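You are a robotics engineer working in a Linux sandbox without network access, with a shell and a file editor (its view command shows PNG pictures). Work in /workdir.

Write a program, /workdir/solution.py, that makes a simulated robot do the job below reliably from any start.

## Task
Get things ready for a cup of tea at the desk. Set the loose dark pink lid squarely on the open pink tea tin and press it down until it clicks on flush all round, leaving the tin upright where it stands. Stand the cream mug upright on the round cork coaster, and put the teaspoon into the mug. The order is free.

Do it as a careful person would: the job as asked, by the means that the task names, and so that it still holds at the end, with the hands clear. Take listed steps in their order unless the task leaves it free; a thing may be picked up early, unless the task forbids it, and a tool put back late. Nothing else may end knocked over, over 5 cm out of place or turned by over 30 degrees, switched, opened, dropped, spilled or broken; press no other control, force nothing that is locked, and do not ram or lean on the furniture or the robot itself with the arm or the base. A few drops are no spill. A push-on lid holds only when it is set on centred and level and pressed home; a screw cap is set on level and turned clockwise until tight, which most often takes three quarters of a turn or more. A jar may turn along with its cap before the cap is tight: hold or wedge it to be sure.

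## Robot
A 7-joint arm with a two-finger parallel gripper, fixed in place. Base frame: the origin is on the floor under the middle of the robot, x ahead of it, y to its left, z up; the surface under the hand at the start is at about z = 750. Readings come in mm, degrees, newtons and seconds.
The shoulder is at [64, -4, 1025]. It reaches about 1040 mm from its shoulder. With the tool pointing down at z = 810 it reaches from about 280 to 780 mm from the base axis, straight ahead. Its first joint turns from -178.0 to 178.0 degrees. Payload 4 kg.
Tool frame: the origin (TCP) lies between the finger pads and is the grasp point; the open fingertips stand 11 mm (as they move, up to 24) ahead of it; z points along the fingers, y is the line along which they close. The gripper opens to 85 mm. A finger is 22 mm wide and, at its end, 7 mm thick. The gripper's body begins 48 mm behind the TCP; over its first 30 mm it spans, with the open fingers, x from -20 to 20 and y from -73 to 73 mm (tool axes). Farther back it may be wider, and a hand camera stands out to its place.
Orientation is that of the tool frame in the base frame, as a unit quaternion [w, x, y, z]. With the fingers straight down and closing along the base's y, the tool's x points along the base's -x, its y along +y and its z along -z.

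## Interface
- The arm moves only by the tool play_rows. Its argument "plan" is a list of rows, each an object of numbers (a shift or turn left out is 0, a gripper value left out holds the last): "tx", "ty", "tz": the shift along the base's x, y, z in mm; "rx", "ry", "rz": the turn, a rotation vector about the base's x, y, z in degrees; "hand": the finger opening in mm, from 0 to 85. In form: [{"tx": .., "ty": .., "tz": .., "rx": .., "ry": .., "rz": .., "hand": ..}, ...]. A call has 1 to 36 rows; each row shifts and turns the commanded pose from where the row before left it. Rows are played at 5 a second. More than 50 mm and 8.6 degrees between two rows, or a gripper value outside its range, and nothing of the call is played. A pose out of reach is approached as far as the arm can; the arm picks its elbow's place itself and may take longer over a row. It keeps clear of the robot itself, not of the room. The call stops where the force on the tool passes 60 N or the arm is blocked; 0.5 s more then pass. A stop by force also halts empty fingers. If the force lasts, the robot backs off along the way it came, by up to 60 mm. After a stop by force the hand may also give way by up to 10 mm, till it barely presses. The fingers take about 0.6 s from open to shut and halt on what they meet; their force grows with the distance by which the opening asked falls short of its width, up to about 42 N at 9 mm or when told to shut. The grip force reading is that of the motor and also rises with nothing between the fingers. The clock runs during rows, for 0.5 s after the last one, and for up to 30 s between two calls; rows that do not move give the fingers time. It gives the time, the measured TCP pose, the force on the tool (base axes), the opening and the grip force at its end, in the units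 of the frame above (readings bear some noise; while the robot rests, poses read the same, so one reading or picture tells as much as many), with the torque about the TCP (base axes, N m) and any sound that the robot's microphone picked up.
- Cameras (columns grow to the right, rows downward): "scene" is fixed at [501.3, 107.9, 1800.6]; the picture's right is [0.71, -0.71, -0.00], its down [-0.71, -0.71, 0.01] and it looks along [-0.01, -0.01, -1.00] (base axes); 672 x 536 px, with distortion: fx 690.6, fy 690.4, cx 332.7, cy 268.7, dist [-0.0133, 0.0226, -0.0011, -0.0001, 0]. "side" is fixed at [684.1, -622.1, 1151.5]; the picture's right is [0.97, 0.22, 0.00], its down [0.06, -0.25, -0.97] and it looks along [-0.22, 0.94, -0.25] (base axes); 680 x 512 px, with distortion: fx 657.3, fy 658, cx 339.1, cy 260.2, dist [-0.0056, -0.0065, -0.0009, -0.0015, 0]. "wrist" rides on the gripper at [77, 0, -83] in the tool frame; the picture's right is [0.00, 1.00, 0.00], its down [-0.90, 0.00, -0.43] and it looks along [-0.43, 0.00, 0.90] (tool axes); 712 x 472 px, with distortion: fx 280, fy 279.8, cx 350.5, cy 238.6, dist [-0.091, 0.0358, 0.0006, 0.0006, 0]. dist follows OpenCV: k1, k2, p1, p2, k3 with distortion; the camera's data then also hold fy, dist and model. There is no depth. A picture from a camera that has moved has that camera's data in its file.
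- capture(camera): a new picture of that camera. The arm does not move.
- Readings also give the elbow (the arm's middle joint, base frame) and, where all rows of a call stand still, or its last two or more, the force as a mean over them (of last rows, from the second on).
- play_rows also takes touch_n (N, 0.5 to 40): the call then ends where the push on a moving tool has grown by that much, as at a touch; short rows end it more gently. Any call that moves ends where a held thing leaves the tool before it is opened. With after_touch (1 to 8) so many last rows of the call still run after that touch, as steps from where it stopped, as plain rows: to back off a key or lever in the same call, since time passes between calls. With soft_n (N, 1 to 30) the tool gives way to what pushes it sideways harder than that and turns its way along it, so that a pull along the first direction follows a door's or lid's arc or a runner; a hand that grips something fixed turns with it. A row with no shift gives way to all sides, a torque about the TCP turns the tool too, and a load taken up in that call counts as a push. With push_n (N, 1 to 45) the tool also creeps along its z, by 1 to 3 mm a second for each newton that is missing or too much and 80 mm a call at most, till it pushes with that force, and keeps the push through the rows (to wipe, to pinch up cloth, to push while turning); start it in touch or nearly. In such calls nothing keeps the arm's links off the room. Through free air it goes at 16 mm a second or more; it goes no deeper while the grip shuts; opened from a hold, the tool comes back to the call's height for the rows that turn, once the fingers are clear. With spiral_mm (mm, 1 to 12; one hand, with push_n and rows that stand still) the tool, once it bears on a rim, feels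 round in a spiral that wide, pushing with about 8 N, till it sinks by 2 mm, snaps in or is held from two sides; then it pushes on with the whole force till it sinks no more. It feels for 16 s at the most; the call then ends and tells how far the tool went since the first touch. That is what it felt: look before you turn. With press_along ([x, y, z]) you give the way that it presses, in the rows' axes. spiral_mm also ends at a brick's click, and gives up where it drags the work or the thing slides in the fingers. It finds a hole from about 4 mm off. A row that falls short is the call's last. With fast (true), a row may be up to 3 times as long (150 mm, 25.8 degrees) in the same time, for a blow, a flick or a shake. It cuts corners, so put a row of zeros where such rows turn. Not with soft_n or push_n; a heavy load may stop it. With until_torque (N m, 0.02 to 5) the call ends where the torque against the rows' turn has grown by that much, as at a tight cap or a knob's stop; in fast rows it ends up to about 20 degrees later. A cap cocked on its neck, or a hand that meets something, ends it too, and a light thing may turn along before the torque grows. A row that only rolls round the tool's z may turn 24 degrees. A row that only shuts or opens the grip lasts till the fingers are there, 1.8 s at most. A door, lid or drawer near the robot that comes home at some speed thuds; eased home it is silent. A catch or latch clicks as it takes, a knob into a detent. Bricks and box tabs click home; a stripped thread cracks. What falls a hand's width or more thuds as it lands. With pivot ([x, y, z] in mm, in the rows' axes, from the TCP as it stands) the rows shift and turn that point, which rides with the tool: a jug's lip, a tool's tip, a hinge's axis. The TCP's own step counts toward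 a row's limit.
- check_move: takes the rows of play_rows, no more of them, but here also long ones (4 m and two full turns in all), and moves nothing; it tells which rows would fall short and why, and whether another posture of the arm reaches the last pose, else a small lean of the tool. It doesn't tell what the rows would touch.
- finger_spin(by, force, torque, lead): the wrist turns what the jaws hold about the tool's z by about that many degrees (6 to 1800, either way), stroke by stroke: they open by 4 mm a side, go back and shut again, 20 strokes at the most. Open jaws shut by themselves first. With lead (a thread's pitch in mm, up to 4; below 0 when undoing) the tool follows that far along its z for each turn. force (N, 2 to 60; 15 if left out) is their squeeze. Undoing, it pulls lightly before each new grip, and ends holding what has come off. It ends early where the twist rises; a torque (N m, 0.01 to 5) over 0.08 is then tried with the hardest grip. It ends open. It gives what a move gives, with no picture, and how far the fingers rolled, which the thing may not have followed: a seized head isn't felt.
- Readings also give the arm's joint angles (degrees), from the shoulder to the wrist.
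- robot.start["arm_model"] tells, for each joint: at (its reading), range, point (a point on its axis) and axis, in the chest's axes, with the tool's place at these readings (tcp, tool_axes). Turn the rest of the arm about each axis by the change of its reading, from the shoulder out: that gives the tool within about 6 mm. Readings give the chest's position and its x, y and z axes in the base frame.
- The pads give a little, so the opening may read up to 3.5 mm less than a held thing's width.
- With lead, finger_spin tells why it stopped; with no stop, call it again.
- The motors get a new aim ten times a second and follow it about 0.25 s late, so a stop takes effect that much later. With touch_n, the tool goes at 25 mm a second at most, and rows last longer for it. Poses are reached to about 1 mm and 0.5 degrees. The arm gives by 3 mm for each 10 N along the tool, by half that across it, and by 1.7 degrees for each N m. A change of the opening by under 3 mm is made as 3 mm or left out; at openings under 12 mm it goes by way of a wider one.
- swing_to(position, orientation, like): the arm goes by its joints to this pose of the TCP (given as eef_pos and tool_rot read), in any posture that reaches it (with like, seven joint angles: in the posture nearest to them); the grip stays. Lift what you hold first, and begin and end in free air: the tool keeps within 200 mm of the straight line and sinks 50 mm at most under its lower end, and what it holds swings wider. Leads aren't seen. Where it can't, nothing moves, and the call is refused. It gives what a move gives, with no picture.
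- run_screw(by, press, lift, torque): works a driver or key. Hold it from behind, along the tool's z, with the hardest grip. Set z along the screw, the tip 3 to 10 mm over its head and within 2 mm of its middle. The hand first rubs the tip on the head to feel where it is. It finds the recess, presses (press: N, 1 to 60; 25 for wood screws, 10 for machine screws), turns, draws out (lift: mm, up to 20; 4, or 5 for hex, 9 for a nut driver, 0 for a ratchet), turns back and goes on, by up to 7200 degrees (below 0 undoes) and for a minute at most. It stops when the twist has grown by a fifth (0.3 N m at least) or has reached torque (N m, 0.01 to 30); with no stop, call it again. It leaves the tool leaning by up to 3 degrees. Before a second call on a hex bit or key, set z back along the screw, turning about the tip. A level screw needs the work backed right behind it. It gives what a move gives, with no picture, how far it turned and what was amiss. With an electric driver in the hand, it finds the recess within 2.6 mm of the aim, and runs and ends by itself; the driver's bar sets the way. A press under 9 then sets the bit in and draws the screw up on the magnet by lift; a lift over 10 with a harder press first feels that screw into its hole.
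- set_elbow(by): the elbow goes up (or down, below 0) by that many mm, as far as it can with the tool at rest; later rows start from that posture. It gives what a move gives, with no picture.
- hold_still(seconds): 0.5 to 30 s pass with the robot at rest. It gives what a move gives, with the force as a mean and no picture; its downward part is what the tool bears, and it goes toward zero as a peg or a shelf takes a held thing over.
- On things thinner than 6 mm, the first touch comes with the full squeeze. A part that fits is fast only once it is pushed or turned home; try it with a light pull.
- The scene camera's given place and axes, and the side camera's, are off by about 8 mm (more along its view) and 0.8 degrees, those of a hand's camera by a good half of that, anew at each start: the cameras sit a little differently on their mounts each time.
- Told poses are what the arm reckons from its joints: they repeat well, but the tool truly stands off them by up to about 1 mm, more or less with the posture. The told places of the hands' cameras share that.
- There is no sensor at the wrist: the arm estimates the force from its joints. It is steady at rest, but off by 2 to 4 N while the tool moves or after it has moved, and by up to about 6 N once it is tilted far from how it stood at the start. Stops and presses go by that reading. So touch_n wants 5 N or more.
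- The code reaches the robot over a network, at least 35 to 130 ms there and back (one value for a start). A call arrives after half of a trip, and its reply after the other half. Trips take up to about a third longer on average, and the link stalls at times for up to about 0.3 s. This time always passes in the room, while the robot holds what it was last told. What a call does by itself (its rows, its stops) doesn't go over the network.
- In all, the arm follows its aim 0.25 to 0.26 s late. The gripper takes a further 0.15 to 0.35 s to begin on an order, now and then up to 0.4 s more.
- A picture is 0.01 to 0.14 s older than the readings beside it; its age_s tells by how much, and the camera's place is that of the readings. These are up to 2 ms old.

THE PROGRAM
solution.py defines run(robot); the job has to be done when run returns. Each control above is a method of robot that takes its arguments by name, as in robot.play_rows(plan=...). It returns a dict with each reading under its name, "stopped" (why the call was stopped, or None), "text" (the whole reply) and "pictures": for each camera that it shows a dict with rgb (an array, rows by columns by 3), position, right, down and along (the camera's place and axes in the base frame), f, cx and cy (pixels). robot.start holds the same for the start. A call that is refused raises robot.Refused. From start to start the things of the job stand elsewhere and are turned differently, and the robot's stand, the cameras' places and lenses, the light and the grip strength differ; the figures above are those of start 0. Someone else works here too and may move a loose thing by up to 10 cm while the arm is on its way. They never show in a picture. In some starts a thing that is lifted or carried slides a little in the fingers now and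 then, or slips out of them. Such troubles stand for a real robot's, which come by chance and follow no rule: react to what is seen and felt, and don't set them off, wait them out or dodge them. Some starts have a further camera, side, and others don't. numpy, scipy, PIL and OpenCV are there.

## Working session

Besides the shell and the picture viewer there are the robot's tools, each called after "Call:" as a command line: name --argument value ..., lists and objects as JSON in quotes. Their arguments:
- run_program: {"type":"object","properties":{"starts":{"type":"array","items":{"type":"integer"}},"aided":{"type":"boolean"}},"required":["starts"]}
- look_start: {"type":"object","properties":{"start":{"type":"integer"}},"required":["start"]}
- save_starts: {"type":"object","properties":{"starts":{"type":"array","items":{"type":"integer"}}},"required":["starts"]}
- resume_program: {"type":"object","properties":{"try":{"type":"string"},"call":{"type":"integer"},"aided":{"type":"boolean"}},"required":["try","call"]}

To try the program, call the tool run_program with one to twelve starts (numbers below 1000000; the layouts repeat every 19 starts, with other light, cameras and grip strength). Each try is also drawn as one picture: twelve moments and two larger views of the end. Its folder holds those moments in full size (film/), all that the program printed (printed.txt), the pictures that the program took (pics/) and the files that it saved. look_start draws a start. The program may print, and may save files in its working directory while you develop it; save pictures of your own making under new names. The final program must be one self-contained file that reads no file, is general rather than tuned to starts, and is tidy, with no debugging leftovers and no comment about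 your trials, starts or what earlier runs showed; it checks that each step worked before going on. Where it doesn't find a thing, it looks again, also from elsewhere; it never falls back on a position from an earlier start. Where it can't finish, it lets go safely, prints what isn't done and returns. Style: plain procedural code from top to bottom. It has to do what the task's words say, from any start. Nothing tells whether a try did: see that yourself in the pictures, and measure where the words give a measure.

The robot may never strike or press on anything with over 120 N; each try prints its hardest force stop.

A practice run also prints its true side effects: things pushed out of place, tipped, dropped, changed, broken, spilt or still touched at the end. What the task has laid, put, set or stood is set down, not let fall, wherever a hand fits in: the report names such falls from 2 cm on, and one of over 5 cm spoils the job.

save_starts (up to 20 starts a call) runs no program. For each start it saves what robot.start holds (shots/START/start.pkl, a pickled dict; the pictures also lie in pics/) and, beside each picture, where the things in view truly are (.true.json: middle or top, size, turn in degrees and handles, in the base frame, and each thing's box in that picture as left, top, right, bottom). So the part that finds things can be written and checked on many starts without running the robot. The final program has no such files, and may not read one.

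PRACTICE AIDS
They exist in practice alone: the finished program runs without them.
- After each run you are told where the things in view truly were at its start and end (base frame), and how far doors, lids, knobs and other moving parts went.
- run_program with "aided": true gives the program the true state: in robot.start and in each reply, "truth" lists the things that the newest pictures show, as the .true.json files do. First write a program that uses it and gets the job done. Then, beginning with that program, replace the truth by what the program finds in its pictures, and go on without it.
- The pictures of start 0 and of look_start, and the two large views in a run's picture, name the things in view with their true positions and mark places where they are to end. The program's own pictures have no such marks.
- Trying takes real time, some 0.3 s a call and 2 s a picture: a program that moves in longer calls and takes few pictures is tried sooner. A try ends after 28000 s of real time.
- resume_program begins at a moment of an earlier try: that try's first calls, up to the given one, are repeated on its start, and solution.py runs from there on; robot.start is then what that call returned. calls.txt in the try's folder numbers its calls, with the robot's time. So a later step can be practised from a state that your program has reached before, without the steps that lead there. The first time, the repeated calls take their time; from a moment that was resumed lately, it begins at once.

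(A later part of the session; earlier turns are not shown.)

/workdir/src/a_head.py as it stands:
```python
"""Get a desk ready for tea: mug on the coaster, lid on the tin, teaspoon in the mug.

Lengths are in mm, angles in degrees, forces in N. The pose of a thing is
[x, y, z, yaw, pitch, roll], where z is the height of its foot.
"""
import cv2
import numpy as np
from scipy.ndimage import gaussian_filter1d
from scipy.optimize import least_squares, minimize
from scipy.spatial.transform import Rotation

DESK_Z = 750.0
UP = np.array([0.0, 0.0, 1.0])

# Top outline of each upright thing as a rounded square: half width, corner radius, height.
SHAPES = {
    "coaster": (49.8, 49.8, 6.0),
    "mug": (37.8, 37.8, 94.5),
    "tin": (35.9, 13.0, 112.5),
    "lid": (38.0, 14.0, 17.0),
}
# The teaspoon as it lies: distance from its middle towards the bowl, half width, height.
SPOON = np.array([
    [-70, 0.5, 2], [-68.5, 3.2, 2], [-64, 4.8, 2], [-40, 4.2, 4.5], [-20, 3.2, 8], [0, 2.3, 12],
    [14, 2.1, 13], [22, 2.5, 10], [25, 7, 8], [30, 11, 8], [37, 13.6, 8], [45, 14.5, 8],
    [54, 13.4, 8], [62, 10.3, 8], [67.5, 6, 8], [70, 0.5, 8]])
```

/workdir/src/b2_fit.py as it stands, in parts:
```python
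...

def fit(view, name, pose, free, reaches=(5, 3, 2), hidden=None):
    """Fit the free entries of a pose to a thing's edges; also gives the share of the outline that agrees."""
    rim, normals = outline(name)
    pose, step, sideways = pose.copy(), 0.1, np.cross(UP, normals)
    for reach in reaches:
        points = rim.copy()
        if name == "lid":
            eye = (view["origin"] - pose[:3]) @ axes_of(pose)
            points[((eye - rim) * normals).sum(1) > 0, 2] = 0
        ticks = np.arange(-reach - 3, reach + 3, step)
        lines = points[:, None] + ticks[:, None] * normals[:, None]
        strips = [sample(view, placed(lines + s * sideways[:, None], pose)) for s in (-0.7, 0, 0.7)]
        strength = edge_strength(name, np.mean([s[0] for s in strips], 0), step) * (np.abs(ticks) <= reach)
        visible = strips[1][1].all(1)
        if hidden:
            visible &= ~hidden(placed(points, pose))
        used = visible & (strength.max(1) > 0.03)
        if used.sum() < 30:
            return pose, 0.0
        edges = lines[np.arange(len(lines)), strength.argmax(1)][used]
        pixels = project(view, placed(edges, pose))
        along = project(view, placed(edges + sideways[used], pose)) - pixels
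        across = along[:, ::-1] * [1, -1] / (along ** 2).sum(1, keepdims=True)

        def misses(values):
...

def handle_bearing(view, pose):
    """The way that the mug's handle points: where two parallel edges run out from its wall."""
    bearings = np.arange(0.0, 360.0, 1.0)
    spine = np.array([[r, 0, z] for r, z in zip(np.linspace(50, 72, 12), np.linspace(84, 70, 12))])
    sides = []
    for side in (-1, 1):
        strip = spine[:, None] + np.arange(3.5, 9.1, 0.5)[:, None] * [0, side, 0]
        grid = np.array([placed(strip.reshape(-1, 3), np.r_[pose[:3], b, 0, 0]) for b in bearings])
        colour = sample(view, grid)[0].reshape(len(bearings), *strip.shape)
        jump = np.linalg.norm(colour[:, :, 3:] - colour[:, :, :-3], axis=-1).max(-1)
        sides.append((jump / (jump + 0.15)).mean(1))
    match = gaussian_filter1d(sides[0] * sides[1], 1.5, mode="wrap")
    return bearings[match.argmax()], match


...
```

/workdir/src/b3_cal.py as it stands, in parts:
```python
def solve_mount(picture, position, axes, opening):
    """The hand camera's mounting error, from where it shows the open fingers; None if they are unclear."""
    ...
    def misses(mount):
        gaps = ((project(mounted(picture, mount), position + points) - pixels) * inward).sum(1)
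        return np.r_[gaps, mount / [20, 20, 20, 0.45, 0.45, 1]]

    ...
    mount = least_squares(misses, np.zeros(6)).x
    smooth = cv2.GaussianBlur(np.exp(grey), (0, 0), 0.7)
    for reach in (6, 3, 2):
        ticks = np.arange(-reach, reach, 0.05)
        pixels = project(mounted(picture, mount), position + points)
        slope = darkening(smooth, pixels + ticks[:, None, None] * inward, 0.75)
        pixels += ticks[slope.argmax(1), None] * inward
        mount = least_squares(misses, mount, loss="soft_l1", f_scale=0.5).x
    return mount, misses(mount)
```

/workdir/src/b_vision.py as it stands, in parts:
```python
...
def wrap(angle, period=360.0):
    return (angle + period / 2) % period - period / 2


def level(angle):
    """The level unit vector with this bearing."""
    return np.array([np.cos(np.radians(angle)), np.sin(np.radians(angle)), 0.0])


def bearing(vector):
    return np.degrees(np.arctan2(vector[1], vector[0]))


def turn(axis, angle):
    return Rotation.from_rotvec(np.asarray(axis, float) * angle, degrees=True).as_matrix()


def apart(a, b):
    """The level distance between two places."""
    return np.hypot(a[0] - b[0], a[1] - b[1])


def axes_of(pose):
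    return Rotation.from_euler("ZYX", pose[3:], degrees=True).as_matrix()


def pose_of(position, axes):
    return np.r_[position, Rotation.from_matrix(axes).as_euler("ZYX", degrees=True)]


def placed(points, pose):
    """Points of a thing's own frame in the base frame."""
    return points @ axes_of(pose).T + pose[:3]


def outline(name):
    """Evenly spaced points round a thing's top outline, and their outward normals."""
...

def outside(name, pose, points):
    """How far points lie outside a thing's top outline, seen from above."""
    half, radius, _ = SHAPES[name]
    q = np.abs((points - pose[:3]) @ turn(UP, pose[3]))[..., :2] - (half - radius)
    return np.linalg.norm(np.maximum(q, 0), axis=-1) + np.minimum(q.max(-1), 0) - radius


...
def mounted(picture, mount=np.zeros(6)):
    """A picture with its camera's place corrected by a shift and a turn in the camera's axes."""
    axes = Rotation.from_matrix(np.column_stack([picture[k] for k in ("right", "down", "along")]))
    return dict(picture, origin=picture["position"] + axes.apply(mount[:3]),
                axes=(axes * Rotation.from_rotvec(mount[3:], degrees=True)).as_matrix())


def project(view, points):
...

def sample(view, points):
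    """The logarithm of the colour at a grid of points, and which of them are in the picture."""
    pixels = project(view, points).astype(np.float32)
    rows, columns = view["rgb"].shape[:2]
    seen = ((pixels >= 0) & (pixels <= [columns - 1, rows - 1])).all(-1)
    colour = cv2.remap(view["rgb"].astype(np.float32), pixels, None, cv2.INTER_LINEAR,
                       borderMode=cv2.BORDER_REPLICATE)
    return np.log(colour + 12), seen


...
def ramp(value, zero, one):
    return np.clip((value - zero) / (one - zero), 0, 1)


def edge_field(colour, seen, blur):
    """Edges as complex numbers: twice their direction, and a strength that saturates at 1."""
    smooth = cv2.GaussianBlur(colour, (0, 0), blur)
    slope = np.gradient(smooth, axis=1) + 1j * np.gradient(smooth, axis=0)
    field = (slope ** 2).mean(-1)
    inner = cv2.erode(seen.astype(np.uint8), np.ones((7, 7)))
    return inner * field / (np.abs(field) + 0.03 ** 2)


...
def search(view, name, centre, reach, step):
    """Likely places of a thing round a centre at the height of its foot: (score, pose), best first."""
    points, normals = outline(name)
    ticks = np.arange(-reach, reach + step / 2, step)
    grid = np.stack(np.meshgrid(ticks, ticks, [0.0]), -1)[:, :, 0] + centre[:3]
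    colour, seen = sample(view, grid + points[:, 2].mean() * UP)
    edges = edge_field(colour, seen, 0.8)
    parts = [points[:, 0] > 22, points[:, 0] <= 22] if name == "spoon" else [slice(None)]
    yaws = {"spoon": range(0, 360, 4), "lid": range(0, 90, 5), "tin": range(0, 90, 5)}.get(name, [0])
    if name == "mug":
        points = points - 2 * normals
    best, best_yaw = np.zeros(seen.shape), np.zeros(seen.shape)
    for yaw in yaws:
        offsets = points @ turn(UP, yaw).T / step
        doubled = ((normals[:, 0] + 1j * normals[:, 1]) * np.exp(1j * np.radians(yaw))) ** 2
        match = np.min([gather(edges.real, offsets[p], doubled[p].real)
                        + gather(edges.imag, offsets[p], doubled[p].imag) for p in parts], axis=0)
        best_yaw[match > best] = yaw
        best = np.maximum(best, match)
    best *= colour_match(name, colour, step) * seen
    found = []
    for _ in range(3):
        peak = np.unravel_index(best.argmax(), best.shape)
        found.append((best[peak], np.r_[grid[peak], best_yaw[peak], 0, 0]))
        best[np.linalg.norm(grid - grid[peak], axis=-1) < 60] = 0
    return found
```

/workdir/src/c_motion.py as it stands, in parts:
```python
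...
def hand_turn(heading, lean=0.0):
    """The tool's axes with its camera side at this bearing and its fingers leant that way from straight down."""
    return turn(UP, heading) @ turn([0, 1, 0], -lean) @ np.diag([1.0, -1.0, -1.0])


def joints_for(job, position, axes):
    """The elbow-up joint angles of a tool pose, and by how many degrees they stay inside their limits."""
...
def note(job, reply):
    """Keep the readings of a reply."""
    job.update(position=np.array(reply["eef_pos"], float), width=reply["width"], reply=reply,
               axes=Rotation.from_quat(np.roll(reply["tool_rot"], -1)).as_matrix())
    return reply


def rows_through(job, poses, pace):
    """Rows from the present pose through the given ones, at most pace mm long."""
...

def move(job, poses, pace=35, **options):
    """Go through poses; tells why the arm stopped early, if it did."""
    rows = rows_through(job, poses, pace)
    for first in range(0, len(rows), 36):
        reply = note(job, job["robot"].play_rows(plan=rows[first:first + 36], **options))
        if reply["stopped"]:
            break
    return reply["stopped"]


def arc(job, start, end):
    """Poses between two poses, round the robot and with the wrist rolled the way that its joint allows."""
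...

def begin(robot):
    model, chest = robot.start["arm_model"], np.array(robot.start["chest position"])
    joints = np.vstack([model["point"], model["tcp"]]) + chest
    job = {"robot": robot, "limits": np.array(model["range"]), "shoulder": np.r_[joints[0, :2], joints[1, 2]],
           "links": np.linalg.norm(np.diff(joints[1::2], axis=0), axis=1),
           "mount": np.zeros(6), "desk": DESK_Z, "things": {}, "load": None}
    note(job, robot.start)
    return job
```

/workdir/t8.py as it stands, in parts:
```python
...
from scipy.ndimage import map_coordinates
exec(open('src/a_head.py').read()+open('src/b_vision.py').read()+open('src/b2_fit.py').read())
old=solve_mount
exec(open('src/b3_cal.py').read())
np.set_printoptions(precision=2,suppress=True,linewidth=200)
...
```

```bash
cd /workdir; python3 - <<'E'
s=open('src/a_head.py').read()
s=s.replace("import gaussian_filter1d","import gaussian_filter1d, map_coordinates").replace("least_squares, minimize","least_squares\nfrom scipy.spatial import cKDTree")
s=s.rstrip()+'''
# Edges of an open finger pad as the hand camera sees them: from, to (y from the pad's face), samples.
PAD_EDGES = [((9.5, 5.5, 9), (9.5, 1.5, 9), 10), ((6, 0.13, 11), (-6, 0.13, 11), 12),
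             ((-11, 0.35, 5), (-11, 0.35, -20), 18)]
# The hand behind its fingers, as boxes in the tool frame: body, base, wrist, two cameras, plug.
HAND_BOXES = [((-20, -73, -92), (20, 73, -48)), ((-38, -38, -130), (38, 38, -90)),
              ((-45, -45, -200), (45, 45, -130)), ((38, -22, -120), (98, 22, -76)),
              ((45, -46, -165), (75, 46, -127)), ((-59, -22, -120), (-38, 22, -74))]
CAMERA_IN_HAND = np.array([77.0, 0.0, -83.0])
OPEN = 85.0
HELD_WIDTH = {"lid": (70.0, 83.5), "mug": (71.0, 82.0), "spoon": (1.0, 14.0)}
CLUTTER_HEIGHT = 40.0
MUG_FLOOR = 8.0
ATTEMPTS = 5


class Setback(Exception):
    """A step did not go as planned."""


'''
open('src/a_head.py','w').write(s)

s=open('src/b_vision.py').read()
s=s.replace('''def sample(view, points):
    """The logarithm of the colour at a grid of points, and which of them are in the picture."""''','''def fingertip(width):
    """How far the fingertips stand ahead of the TCP at an opening."""
    return np.sqrt(57.15 ** 2 - (width / 2 - 6.3) ** 2) - 33.15


def behind_hand(view, points):
    """Which points the gripper hides from its own camera."""
    position, axes, width = view["hand"]
    eye, rays = (view["origin"] - position) @ axes, (points - view["origin"]) @ axes
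    hidden = np.zeros(points.shape[:-1], bool)
    for x in (-12, 0, 12):
        part = (x - eye[0]) / np.minimum(rays[..., 0], -1e-6)
        out = np.abs(eye[1] + part * rays[..., 1]) - width / 2
        back = fingertip(width) - eye[2] - part * rays[..., 2]
        hidden |= (part < 1.1) & ((back > 75) | ((back > -2) & (out > -3) & (out < 16 + 0.6 * back)))
    return hidden


def sample(view, points):
    """The logarithm of the colour at a grid of points, and which of them the camera sees."""''')
s=s.replace('''rows - 1])).all(-1)
''','''rows - 1])).all(-1)
    if "hand" in view:
        seen &= ~behind_hand(view, points)
''')
s=s.replace('''def outside(name, pose, points):
    """How far points lie outside a thing's top outline, seen from above."""
    half, radius, _ = SHAPES[name]
    q = np.abs((points - pose[:3]) @ turn(UP, pose[3]))[..., :2] - (half - radius)
    return np.linalg.norm(np.maximum(q, 0), axis=-1) + np.minimum(q.max(-1), 0) - radius
''','''def box(low, high):
    """Points about 8 mm apart on the faces of a box."""
    ticks = [np.linspace(a, b, int((b - a) / 8) + 2) for a, b in zip(low, high)]
    points = np.stack(np.meshgrid(*ticks), -1).reshape(-1, 3)
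    return points[((points == low) | (points == high)).any(1)]


def body(name):
    """Points on a thing's surface, in its own frame."""
    rim = outline(name)[0][::4]
    if name == "spoon":
        return rim
    wall = np.vstack([rim * [1.03, 1.03, s] for s in np.linspace(0, 1, int(rim[0, 2] / 8) + 2)])
    if name == "mug":
        return np.vstack([wall, box((39, -7, 20), (77, 7, 84))])
    return np.vstack([wall] + [rim * [s, s, 1] for s in (0.25, 0.5, 0.75)])
''')
s=s.replace('''def edge_field(colour, seen, blur):''','''def level_grid(centre, reach, step):
    ticks = np.arange(-reach, reach + step / 2, step)
    return np.stack(np.meshgrid(ticks, ticks, [0.0]), -1)[:, :, 0] + centre[:3]


def edge_field(colour, seen):''').replace("(0, 0), blur)","(0, 0), 0.8)").replace("edge_field(colour, seen, 0.8)","edge_field(colour, seen)")
s=s.replace('''    ticks = np.arange(-reach, reach + step / 2, step)
    grid = np.stack(np.meshgrid(ticks, ticks, [0.0]), -1)[:, :, 0] + centre[:3]
''','''    grid = level_grid(centre, reach, step)
''')
open('src/b_vision.py','w').write(s)

s=open('src/b2_fit.py').read()
s=s[:s.index('def handle_bearing')].replace(", hidden=None","").replace('''        if hidden:
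            visible &= ~hidden(placed(points, pose))
''','')
s+='''def handle_bearing(view, mug):
    """The way that the mug's handle points: where a cream bar runs out from its wall."""
    bearings = np.arange(360.0)
    strip = np.linspace([50, 0, 84], [72, 0, 70], 16)[:, None] + np.arange(-12, 12.5, 0.5)[:, None] * [0, 1, 0]
    colour, seen = sample(view, np.array([strip.reshape(-1, 3) @ turn(UP, b).T for b in bearings]) + mug[:3])
    colour, seen = colour.reshape(-1, *strip.shape), seen.reshape(-1, *strip.shape[:2])
    colour = np.concatenate([colour, 2 * (colour[..., :1] - colour[..., 2:])], -1)
    across, along = (np.linalg.norm(gaussian_filter1d(colour, 0.8 / step, axis, 1), axis=-1) / step
                     for axis, step in ((2, 0.5), (1, 1.5)))
    edge = np.maximum(across - along, 0) / (across + 0.05) * seen
    match = edge[:, :, 8:16].max(2).mean(1) * edge[:, :, -16:-8].max(2).mean(1)
    middle, left, right = (colour[:, :, s].mean((1, 2)) for s in (slice(17, 32), slice(0, 6), slice(-6, None)))
    match *= 0.3 + ramp(middle[:, 3] - (left[:, 3] + right[:, 3]) / 2, -0.05, 0.15)
    match *= ramp(middle[:, 1] - np.maximum(left[:, 1], right[:, 1]), -0.8, -0.3)
    return bearings[gaussian_filter1d(match, 1.5, mode="wrap").argmax()]


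def clutter_map(view, centre):
    """A search tree of the places round a centre where the view shows anything but bare desk."""
    grid = level_grid(centre, 200, 2.0)
    colour, seen = sample(view, grid + 4 * UP)
    red = cv2.blur(colour[..., 0] - colour[..., 1], (5, 5))
    odd = (np.abs(edge_field(colour, seen)) > 0.8) | (red > np.median(red[seen]) + 0.25)
    return cKDTree(grid[odd])


'''
open('src/b2_fit.py','w').write(s)
s=open('src/b3_cal.py').read()
s=s.replace("    return mount, misses(mount)","    return mount if np.percentile(np.abs(misses(mount)), 90) < 0.6 else None")
open('src/b3_cal.py','w').write(s)

s=open('src/c_motion.py').read()
s=s[:s.index('def begin')]
s=s.replace('''def move(job, poses, pace=35, **options):
    """Go through poses; tells why the arm stopped early, if it did."""
    rows = rows_through(job, poses, pace)
    for first in range(0, len(rows), 36):
        reply = note(job, job["robot"].play_rows(plan=rows[first:first + 36], **options))
        if reply["stopped"]:
            break
    return reply["stopped"]
''','''def play(job, rows, **options):
    """Play rows and check that the load is still there; tells why the arm stopped early, if it did."""
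    for first in range(0, len(rows), 36):
        note(job, job["robot"].play_rows(plan=rows[first:first + 36], **options))
        if job["load"] and job["width"] < HELD_WIDTH[job["load"]][0]:
            name, job["load"] = job["load"], None
            raise Setback(f"the {name} slipped out of the fingers")
        if job["reply"]["stopped"]:
            break
    return job["reply"]["stopped"]


def move(job, position, axes=None, pace=35, **options):
    """Go straight to a pose."""
    return play(job, rows_through(job, [(position, job["axes"] if axes is None else axes)], pace), **options)


def settle(job, position, axes):
    """Go straight to a nearby pose in free air, and make up for what the arm misses it by."""
    for _ in range(3):
        if play(job, rows_through(job, [(position, axes)], 15) + [{}]):
            raise Setback("the hand met something on its way")
        twist = Rotation.from_matrix(axes @ job["axes"].T).magnitude()
        if np.linalg.norm(position - job["position"]) < 0.4 and np.degrees(twist) < 0.3:
            break


def set_opening(job, width):
    play(job, [{"hand": width}, {}])
''').replace('''as_matrix())
    return reply
''','''as_matrix())
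''')
s+='''def hand_points(job, width, fingers=True):
    """Points on the hand and on what it holds, in the tool frame."""
    points = [box(low, high) for low, high in HAND_BOXES]
    if fingers:
        y, tip = width / 2, fingertip(width)
        finger = np.vstack([box((-11, y, tip - 38), (11, y + 13, tip)), box((-15, y, -48), (15, y + 28, tip - 38))])
        points += [finger, finger * [1, -1, 1]]
    if job["load"]:
        points.append(body(job["load"]) @ job["hold"][1].T + job["hold"][0])
    return np.vstack(points)


def obstacles(job, *ignored):
    """A search tree of the surfaces of the known things."""
    points = [placed(body(name), pose) for name, pose in job["things"].items() if name not in (job["load"], *ignored)]
    return cKDTree(np.vstack(points + [np.zeros((0, 3))]))


def gap(tree, points, limit=40.0):
    """The least distance of points from those of a tree, up to a limit."""
    return min(tree.query(points, distance_upper_bound=limit)[0].min(), limit)


def choose(job, options, width, *ignored):
    """The best of (cost, position, axes, ...) options that the arm reaches and that leaves the hand room."""
    hand, tree = hand_points(job, width), obstacles(job, *ignored)
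    best, best_cost = None, np.inf
    for cost, position, axes, *rest in sorted(options, key=lambda option: option[0]):
        if cost >= best_cost:
            break
        spare = min(joints_for(job, position + rise * UP, axes)[1] for rise in (0, 60))
        room = gap(tree, hand @ axes.T + position) if spare > 12 else 0
        cost += 2 * max(32 - spare, 0) + 2 * max(30 - room, 0)
        if room > 7 and cost < best_cost:
            best, best_cost = (position, axes, *rest), cost
    return best


def travel(job, position, axes):
    """Go up, across and down to a pose, just high enough to clear the things on the desk."""
    hand, tree = hand_points(job, job["width"]), obstacles(job)
    ends = [(job["position"], job["axes"]), (position, axes)]
    for height in job["desk"] + CLUTTER_HEIGHT + np.arange(0, 200, 15):
        path = [(p + max(height - p[2] - (hand @ a[2]).min(), 0) * UP, a) for p, a in arc(job, *ends)]
        if all(gap(tree, hand @ a.T + p, 20) > 15 for p, a in path):
            break
    stopped = play(job, rows_through(job, path + ends[1:], 35))
    if stopped or np.linalg.norm(position - job["position"]) > 8:
        raise Setback(f"the arm did not get where it should ({stopped})")


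'''
open('src/c_motion.py','w').write(s)
E
cat > src/d_look.py <<'E'
# ---------------------------------------------------------------- looking

def look(job):
    """A picture of the hand camera, taken at rest."""
    play(job, [{}])
    picture = job["robot"].capture(camera="wrist")["pictures"]["wrist"]
    return dict(mounted(picture, job["mount"]), hand=(job["position"], job["axes"], job["width"]))


def stand_aside(job, way):
    """Take the arm, elbow up, to one side of the desk and high above it."""
    position, axes = job["shoulder"] + 420 * level(way) + 30 * UP, hand_turn(way)
    if job["position"][2] < position[2] - 60 or job["load"]:
        travel(job, position, axes)
    if not job["load"]:
        note(job, job["robot"].swing_to(position=position.tolist(), like=joints_for(job, position, axes)[0].tolist(),
                                        orientation=np.roll(Rotation.from_matrix(axes).as_quat(), 1).tolist()))


def calibrate(job):
    """Find how the hand camera truly sits, from pictures of the open fingers over the desk."""
    pictures = []
    for way in (0, 12, 24, 36, 48, 60, 30, 6):
        travel(job, job["shoulder"] + 620 * level(way) - 70 * UP, hand_turn(way, 25))
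        view = look(job)
        pictures.append(view["rgb"])
        if len(pictures) >= 3:
            mount = solve_mount(dict(view, rgb=np.mean(pictures, 0)), *view["hand"])
            if mount is not None:
                job["mount"] = mount
                return
    raise Setback("the hand camera does not show the fingers clearly")


def measure(job, view, name, near):
    """The exact pose of a thing that the view shows round a place, or None."""
    score, pose = search(view, name, near, 190, 1.5)[0]
    free = {"spoon": [0, 1, 3], "mug": [0, 1, 2], "coaster": [0, 1, 2]}.get(name, [0, 1, 2, 3])
    pose, share = fit(view, name, pose, free)
    if score < 0.45 or share < 0.55 or score + share < 1.25 or abs(pose[2] - near[2]) > 25:
        return None
    if name == "mug":
        pose[3] = handle_bearing(view, pose)
    job["view"] = view
    return pose


def inspect(job, name, near):
    """Look straight down on a place, then on the thing seen near it; gives its pose or None."""
    for _ in range(3):
        way = bearing(near[:3] - job["shoulder"])
        if job["load"]:
            turns = [(abs(a) / 3, turn(UP, a) @ job["axes"]) for a in range(-180, 180, 15)]
        else:
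            turns = [(abs(a) / 2 + abs(lean - 20), hand_turn(way + a, lean))
                     for a in (0, -45, 45) for lean in range(0, 55, 5)]
        aside = {"mug": [25, 0, 0], "spoon": [-20, 70, 0]}.get(job["load"], [0, 0, 0])
        hand, options = hand_points(job, job["width"]), []
        for cost, axes in turns:
            eye = axes @ (CAMERA_IN_HAND + aside)
            height = {None: 160, "mug": CLUTTER_HEIGHT}.get(job["load"], 140) - (hand @ axes[2]).min()
            options += [(cost + rise, np.r_[near[:2] - eye[:2], job["desk"] + height + rise], axes) for rise in (0, 100)]
        vantage = choose(job, options, job["width"])
        if vantage is None:
            return None
        travel(job, *vantage)
        pose = measure(job, look(job), name, near)
        if pose is None:
            return None
        job["things"][name] = pose
        if apart(pose, near) < 15:
            return pose
        near = pose
    return None


def hints(job, name):
    """Places where a thing may be: where it was, where the fixed camera shows it, where a sweep of the hand does."""
    if name in job["things"]:
        yield np.r_[job["things"][name][:2], job["desk"]]
    middle = np.r_[(job["shoulder"] + 400 * level(25))[:2], job["desk"]]
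    yield from (pose for score, pose in search(job["scene"], name, middle, 700, 2.0)[:2] if score > 0.45)
    for side, ways in ((-25, range(-40, 111, 20)), (80, range(110, -41, -20))):
        stand_aside(job, side)
        job["scene"] = mounted(job["robot"].capture(camera="scene")["pictures"]["scene"])
        yield from (pose for score, pose in search(job["scene"], name, middle, 700, 2.0) if score > 0.45)
        for way in () if job["load"] else ways:
            travel(job, job["shoulder"] + 600 * level(way), hand_turn(way + 90, 15))
            view = look(job)
            score, pose = search(view, name, np.r_[view["origin"][:2], job["desk"]], 380, 2.0)[0]
            if score > 0.5:
                yield pose


def locate(job, name):
    """The pose of a thing as it is now."""
    for near in hints(job, name):
        pose = inspect(job, name, near) if 300 < apart(near, job["shoulder"]) < 960 else None
        if pose is not None:
            return pose
    raise Setback(f"the {name} is nowhere to be seen")


E
cat > src/e_handle.py <<'E'
# ---------------------------------------------------------------- handling things

def tool_for(job, pose):
    """The tool pose that brings the load to a pose."""
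    axes = axes_of(pose) @ job["hold"][1].T
    return pose[:3] - axes @ job["hold"][0], axes


def load_pose(job):
    return pose_of(job["position"] + job["axes"] @ job["hold"][0], job["axes"] @ job["hold"][1])


def set_hold(job, pose):
    job["hold"] = (pose[:3] - job["position"]) @ job["axes"], job["axes"].T @ axes_of(pose)


def check_hold(job, view):
    """Measure how the load sits between the fingers, as it may have slid."""
    name, expected = job["load"], load_pose(job)
    free = [0, 1, 2, 4, 5] if name == "mug" else [0, 1, 2, 3, 4]
    pose, share = fit(view, name, expected, free)
    if share < 0.5:
        raise Setback(f"the {name} does not sit well between the fingers")
    set_hold(job, pose)


def pick(job, name, position, axes, opening):
    """Take a thing by the given grasp, after a last look from just above it, and lift it clear."""
    pose, rise = job["things"][name], 65 if name == "mug" else 45
    travel(job, position + rise * UP, axes)
    now, share = fit(look(job), name, pose, [0, 1] if name == "mug" else [0, 1, 3])
    if share < 0.5 or apart(now, pose) > 6:
        raise Setback(f"the {name} is no longer where it was")
    twist = turn(UP, now[3] - pose[3])
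    position, axes = now[:3] + twist @ (position - pose[:3]), twist @ axes
    if opening < OPEN:
        set_opening(job, opening)
    settle(job, position + (rise - 20) * UP, axes)
    move(job, position + 6 * UP, axes, 5, touch_n=9) or move(job, position, axes, 2, touch_n=7)
    if job["position"][2] > position[2] + 3:
        raise Setback(f"the fingers met something above the {name}")
    set_opening(job, 0)
    if not HELD_WIDTH[name][0] < job["width"] < HELD_WIDTH[name][1]:
        raise Setback(f"the fingers missed the {name}")
    job["things"][name], job["load"] = now, name
    set_hold(job, now)
    move(job, position + CLUTTER_HEIGHT * UP, axes, 12)
    check_hold(job, look(job))


def lower(job, pose, beyond):
    """Bring the load down to a pose and feel on a little further; tells whether it came to rest."""
    position, axes = tool_for(job, pose)
    if job["position"][2] > position[2] + 6 and move(job, position + 5 * UP, axes, 5, touch_n=8):
        return True
    return bool(move(job, position - beyond * UP, axes, 1.2, touch_n=6))


def let_go(job, opening=OPEN):
    """Open the fingers and draw the hand up out of the way."""
    if job["load"]:
        job["things"][job["load"]] = load_pose(job)
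    job["load"] = None
    set_opening(job, opening)
    move(job, job["position"] + 65 * UP, pace=15)
    if opening < OPEN:
        set_opening(job, OPEN)


def recover(job):
    """After a setback, put the load back where it was taken and leave the hand open and clear."""
    if job["load"]:
        position, axes = tool_for(job, job["things"][job["load"]])
        travel(job, position + CLUTTER_HEIGHT * UP, axes)
        lower(job, job["things"][job["load"]], 4)
    let_go(job, min(job["width"] + 20, OPEN))


E
cat > src/f_job.py <<'E'
# ---------------------------------------------------------------- the job

def take_lid(job):
    """Take the lid by two sides that have room for the fingers, here and on the tin."""
    tin, lid = job["things"]["tin"], locate(job, "lid")
    clutter = clutter_map(job["view"], lid)
    tips = np.vstack([box((-11, y, 0), (11, y + 5, 0)) for y in (-54, 49)])
    position, options = np.r_[lid[:2], job["desk"] + 18], []
    for heading in lid[3] + np.arange(4) * 90:
        crowded = (clutter.query(lid[:3] + tips @ turn(UP, heading).T)[0] < 3).mean()
        roll = abs(wrap(heading - bearing(tin[:3] - job["shoulder"])))
        options.append((100 * crowded + roll / 10, position, hand_turn(heading), heading))
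    grasp = choose(job, options, OPEN, "lid")
    if grasp is None:
        raise Setback("there is no room to take the lid")
    lid[3] = grasp[2]
    pick(job, "lid", *grasp[:2], OPEN)


def lid_seat(job):
    """The pose of the held lid when it is home on the tin, turned the way that suits the arm."""
    tin, yaw = job["things"]["tin"], load_pose(job)[3]
    seats = [np.r_[tin[:2], job["desk"] + 96, tin[3] + a, 0, 0] for a in range(0, 360, 90)]
    seat = choose(job, [(abs(wrap(s[3] - yaw)) / 5, *tool_for(job, s), s) for s in seats], OPEN, "tin")
    if seat is None:
        raise Setback("there is no room to set the lid on the tin")
    return seat


def close_tin(job):
    locate(job, "tin")
    take_lid(job)
    position, axes, seat = lid_seat(job)
    travel(job, position + 44 * UP - (axes @ CAMERA_IN_HAND) * [1, 1, 0], axes)
    locate(job, "tin")
    check_hold(job, job["view"])
    position, axes, seat = lid_seat(job)
    travel(job, position + 36 * UP, axes)
    check_hold(job, look(job))
    position, axes = tool_for(job, seat)
    settle(job, position + 21 * UP, axes)
    for i in range(12):
        if play(job, [{"tz": -1}, {"tz": -1}], touch_n=8) or job["reply"]["force"][2] > 35:
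            break
        LOG(load_pose(job))
    play(job, [{}] * 8, push_n=30)
    LOG(load_pose(job))
    look(job)
    let_go(job)
    look(job)
    set_opening(job, 0)
    move(job, seat[:3] + (18 + 24 + 8) * UP)
    move(job, seat[:3] + (18 + 24 - 8) * UP, pace=1.5, touch_n=6)
    play(job, [{}] * 8, push_n=45)
    let_go(job)
    inspect(job, "lid", seat)


def mug_on_coaster(job):
    locate(job, "coaster")
    mug = locate(job, "mug")
    way, position = bearing(mug[:3] - job["shoulder"]), mug[:3] + 77 * UP
    palm, tree = hand_points(job, OPEN, fingers=False), cKDTree(placed(body("mug"), mug))
    options = []
    for swing in range(-90, 91, 5):
        askew = abs(wrap(mug[3] - way - swing, 180))
        for lean in range(10, 60, 5) if askew < 52 else ():
            axes = hand_turn(way + swing, lean)
            if gap(tree, palm @ axes.T + position, 8) > 5:
                options.append((abs(swing) / 2 + abs(lean - 20) + 2 * max(askew - 40, 0), position, axes))
    grasp = choose(job, options, OPEN, "mug")
    if grasp is None:
        raise Setback("the mug is out of reach")
    pick(job, "mug", *grasp, OPEN)
    coaster = locate(job, "coaster")
    check_hold(job, job["view"])
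    yaw = load_pose(job)[3]
    stands = [np.r_[coaster[:2], job["desk"] + 6, yaw + a, 0, 0] for a in range(-180, 180, 10)]
    stand = choose(job, [(abs(s[3] - yaw) / 5, *tool_for(job, s), s) for s in stands], OPEN, "coaster")
    if stand is None:
        raise Setback("there is no room to stand the mug on the coaster")
    travel(job, stand[0] + 34 * UP, stand[1])
    check_hold(job, look(job))
    if not lower(job, stand[2], 8):
        raise Setback("the mug did not come to rest on the coaster")
    let_go(job)
    inspect(job, "mug", stand[2])


def spoon_grasps(job, spoon, station, leans):
    """Options to pinch the lying spoon's handle at a station along it, with the fingertips just off the desk."""
    options = []
    for lean in leans:
        axes = hand_turn(spoon[3], lean)
        corner = axes @ [-8 * np.clip(lean / 10, -1, 1), 0, 0] + axes[:, 2] * 24
        low = 21 * np.cos(np.radians(lean)) + 8 * abs(np.sin(np.radians(lean))) + 3
        spot = spoon[:3] + station * level(spoon[3])
        options.append((abs(lean - 20), np.r_[spot[:2] - corner[:2], spoon[2] + low + 0.7], axes))
    return options


def spoon_in_mug(job):
    spoon = locate(job, "spoon")
    grasp = choose(job, spoon_grasps(job, spoon, -48, range(-15, 31, 5)), 24, "spoon")
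    if grasp is None:
        raise Setback("the spoon is out of reach")
    pick(job, "spoon", *grasp, 24)
    mug = locate(job, "mug")
    check_hold(job, job["view"])
    way = bearing(mug[:3] - job["shoulder"])
    options = []
    for yaw in range(0, 360, 10):
        tip = mug[:3] + 19 * level(yaw) + (MUG_FLOOR + 2) * UP
        rest = np.r_[0, 0, 0, yaw, 65, 0.0]
        rest[:3] = tip - placed(SPOON[-1], rest)
        options.append((abs(wrap(yaw + 180 - way)) / 10, *tool_for(job, rest), rest))
    rest = choose(job, options, 26)
    if rest is None:
        raise Setback("there is no room to put the spoon into the mug")
    travel(job, rest[0] + 110 * UP, rest[1])
    check_hold(job, look(job))
    lower(job, rest[2], 0)
    look(job)
    let_go(job, 26)
    inspect(job, "mug", mug)


def run(robot):
    model, chest = robot.start["arm_model"], np.array(robot.start["chest position"])
    joints = np.vstack([model["point"], model["tcp"]]) + chest
    job = {"robot": robot, "limits": np.array(model["range"]), "shoulder": np.r_[joints[0, :2], joints[1, 2]],
           "links": np.linalg.norm(np.diff(joints[1::2], axis=0), axis=1),
           "mount": np.zeros(6), "desk": DESK_Z, "things": {}, "load": None}
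    note(job, robot.start)
    stand_aside(job, -25)
    job["scene"] = mounted(robot.capture(camera="scene")["pictures"]["scene"])
    calibrate(job)
    locate(job, "mug")
    for step in (close_tin, mug_on_coaster, spoon_in_mug):
        for _ in range(2):
            try:
                step(job)
                break
            except Setback as setback:
                print(setback)
                recover(job)
E
cat > src/z_dev.py <<'E'


# ---- dev only
import pickle as _pk, time as _tm, traceback as _tb
np.set_printoptions(precision=1,suppress=True,linewidth=200)
_L=[];_V=[];_N=[0]
def LOG(*a): _L.append(' '.join(str(x) for x in a))
class _Proxy:
    def __init__(s,r): s.r=r; s.start=r.start; s.Refused=r.Refused
    def __getattr__(s,n):
        def f(**k):
            r=getattr(s.r,n)(**k); _N[0]+=1
            if 'eef_pos' in r:
                skip=('clock','eef_pos','tool_rot','force','torque','width','grip_force','joint','elbow','chest','mean force')
                ex=[l for l in r['text'].split('\n') if not l.startswith(skip)]
                LOG('#%d'%_N[0],n[:4],len(k.get('plan',[])),{a:b for a,b in k.items() if a not in('plan','like','position','orientation')} or '',r['eef_pos'],'F',r['force'],'w',r['width'],'J',np.round(r['joint angles']).astype(int),*ex)
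            return r
        return f
def _wrap(name,fmt):
    g=globals()[name]
    def f(*a,**k):
        r=g(*a,**k); t=fmt(a,r)
        if t: LOG('   ',name,*t)
        return r
    globals()[name]=f
def _keep(a,r):
    r['n']=_N[0]; j=a[0]
    _V.append(dict(r,things={k:v.copy() for k,v in j['things'].items()},load=j['load'],held=load_pose(j) if j['load'] else None)); return ('pic',_N[0])
_wrap('look',_keep)
_wrap('fit',lambda a,r:(a[1],r[0],'d',r[0]-a[2],'%.2f'%r[1]))
_wrap('search',lambda a,r:(a[1],*['%.2f %s'%(s,p[[0,1,3]]) for s,p in r[:2]]))
_wrap('solve_mount',lambda a,r:(r,))
_wrap('handle_bearing',lambda a,r:(r,))
_run=run
_si=Setback.__init__
def _init(s,*a): LOG('!!! SETBACK',*a); _si(s,*a)
Setback.__init__=_init
def run(robot):
    t=_tm.process_time()
    try: _run(_Proxy(robot))
    except Exception: print(_tb.format_exc()[-700:])
    LOG('cpu',_tm.process_time()-t)
    open('log.txt','w').write('\n'.join(_L)+'\n'); _pk.dump(_V,open('views.pkl','wb'))
E
cat > build.sh <<'E'
#!/bin/bash
# build.sh [dev]: concatenates the sources; lib.py is always the clean program
cd /workdir; cat src/a_head.py src/b_vision.py src/b2_fit.py src/b3_cal.py src/c_motion.py src/d_look.py src/e_handle.py src/f_job.py > lib.py
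if [ "$1" = dev ]; then cat lib.py src/z_dev.py $2 > solution.py; else cp lib.py solution.py; fi
python3 -c "import solution"
E
chmod +x build.sh; ./build.sh dev
```

```text
(no output)
```

Call:
run_program --starts '[3]'

```text
start 3: the program ran to its end; ended at 216 s after 166 calls; force stops 0; side effects: none; picture: runs/007_start3/film.png
truly, at the start (base frame, mm): tea tin middle [381.0, 292.0, 806.0], turned 115.0 degrees; mug middle [706.0, 49.0, 797.0], turned -63.0 degrees; coaster middle [605.0, 268.0, 753.0], turned 73.0 degrees; teaspoon middle [288.0, 554.0, 757.0], turned 96.0 degrees
truly, at the end (base frame, mm): tea tin middle [382.0, 291.0, 806.0], turned 114.0 degrees; mug middle [632.0, 241.0, 803.0], turned -58.0 degrees; coaster middle [605.0, 267.0, 753.0], turned 73.0 degrees; teaspoon middle [315.0, 558.0, 757.0], turned 85.0 degrees; wide desk drawer middle [276.0, 588.0, 636.0], slid to 0.0 (shut 0.0, open 340.0); lid middle [382.0, 291.0, 857.0], turned -66.0 degrees; eraser middle [565.0, 557.0, 755.0], turned -37.0 degrees; memory stick middle [572.0, 482.0, 754.0], turned 25.0 degrees; laptop lid middle [306.0, 855.0, 765.0], turned to -0.0 degrees (shut 0.0, open 110.0); laptop middle [306.0, 855.0, 756.0], turned -42.0 degrees; mouse battery cover middle [665.0, 449.0, 777.0], turned -37.0 degrees; left mouse button middle [683.0, 496.0, 775.0], slid to -0.0 (shut 0.0, open 1.0); mouse middle [679.0, 467.0, 759.0], turned -37.0 degrees; scroll wheel middle [696.0, 489.0, 773.0], turned to 0.0 degrees (shut 0.0, open 360.0); right mouse button middle [705.0, 479.0, 775.0], slid to -0.0 (shut 0.0, open 1.0); wide desk drawer key middle [480.0, 178.0, 685.0], turned to -0.0 degrees (shut 0.0, open 90.0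)
truly, parts that move: small desk drawer key turns from 0 (shut) to 90 (open) degrees: -0 at the start, -0 to -0 on the way, -0 at the end; small desk drawer slides from 0 (shut) to 340 (open) mm: 0 at the start, 0 to 0 on the way, 0 at the end; wide desk drawer key turns from 0 (shut) to 90 (open) degrees: -0 at the start, -0 to -0 on the way, -0 at the end; notebook cover turns from 0 (shut) to 170 (open) degrees: -0 at the start, -0 to -0 on the way, -0 at the end; right mouse button slides from 0 (shut) to 1 (open) mm: -0 at the start, -0 to -0 on the way, -0 at the end; scroll wheel turns from 0 (shut) to 360 (open) degrees: 0 at the start, 0 to 0 on the way, 0 at the end; left mouse button slides from 0 (shut) to 1 (open) mm: -0 at the start, -0 to -0 on the way, -0 at the end; wide desk drawer slides from 0 (shut) to 340 (open) mm: 0 at the start, 0 to 0 on the way, 0 at the end
the mug is no longer where it was
the fingers missed the spoon
the spoon does not sit well between the fingers
```

```bash
cd /workdir && wc -l src/*.py && cat build.sh && cat src/z_dev.py
```

```text
   46 src/a_head.py
   73 src/b2_fit.py
   34 src/b3_cal.py
  210 src/b_vision.py
  136 src/c_motion.py
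  103 src/d_look.py
   78 src/e_handle.py
  146 src/f_job.py
   24 src/x_collect.py
   43 src/z_dev.py
  893 total
#!/bin/bash
# build.sh [dev]: concatenates the sources; lib.py is always the clean program
cd /workdir; cat src/a_head.py src/b_vision.py src/b2_fit.py src/b3_cal.py src/c_motion.py src/d_look.py src/e_handle.py src/f_job.py > lib.py
if [ "$1" = dev ]; then cat lib.py src/z_dev.py $2 > solution.py; else cp lib.py solution.py; fi
python3 -c "import solution"


# ---- dev only
import pickle as _pk, time as _tm, traceback as _tb
np.set_printoptions(precision=1,suppress=True,linewidth=200)
_L=[];_V=[];_N=[0]
def LOG(*a): _L.append(' '.join(str(x) for x in a))
class _Proxy:
    def __init__(s,r): s.r=r; s.start=r.start; s.Refused=r.Refused
    def __getattr__(s,n):
        def f(**k):
            r=getattr(s.r,n)(**k); _N[0]+=1
            if 'eef_pos' in r:
                skip=('clock','eef_pos','tool_rot','force','torque','width','grip_force','joint','elbow','chest','mean force')
                ex=[l for l in r['text'].split('\n') if not l.startswith(skip)]
                LOG('#%d'%_N[0],n[:4],len(k.get('plan',[])),{a:b for a,b in k.items() if a not in('plan','like','position','orientation')} or '',r['eef_pos'],'F',r['force'],'w',r['width'],'J',np.round(r['joint angles']).astype(int),*ex)
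            return r
        return f
def _wrap(name,fmt):
    g=globals()[name]
    def f(*a,**k):
        r=g(*a,**k); t=fmt(a,r)
        if t: LOG('   ',name,*t)
        return r
    globals()[name]=f
def _keep(a,r):
    r['n']=_N[0]; j=a[0]
    _V.append(dict(r,things={k:v.copy() for k,v in j['things'].items()},load=j['load'],held=load_pose(j) if j['load'] else None)); return ('pic',_N[0])
_wrap('look',_keep)
_wrap('fit',lambda a,r:(a[1],r[0],'d',r[0]-a[2],'%.2f'%r[1]))
_wrap('search',lambda a,r:(a[1],*['%.2f %s'%(s,p[[0,1,3]]) for s,p in r[:2]]))
_wrap('solve_mount',lambda a,r:(r,))
_wrap('handle_bearing',lambda a,r:(r,))
_run=run
_si=Setback.__init__
def _init(s,*a): LOG('!!! SETBACK',*a); _si(s,*a)
Setback.__init__=_init
def run(robot):
    t=_tm.process_time()
    try: _run(_Proxy(robot))
    except Exception: print(_tb.format_exc()[-700:])
    LOG('cpu',_tm.process_time()-t)
    open('log.txt','w').write('\n'.join(_L)+'\n'); _pk.dump(_V,open('views.pkl','wb'))
```

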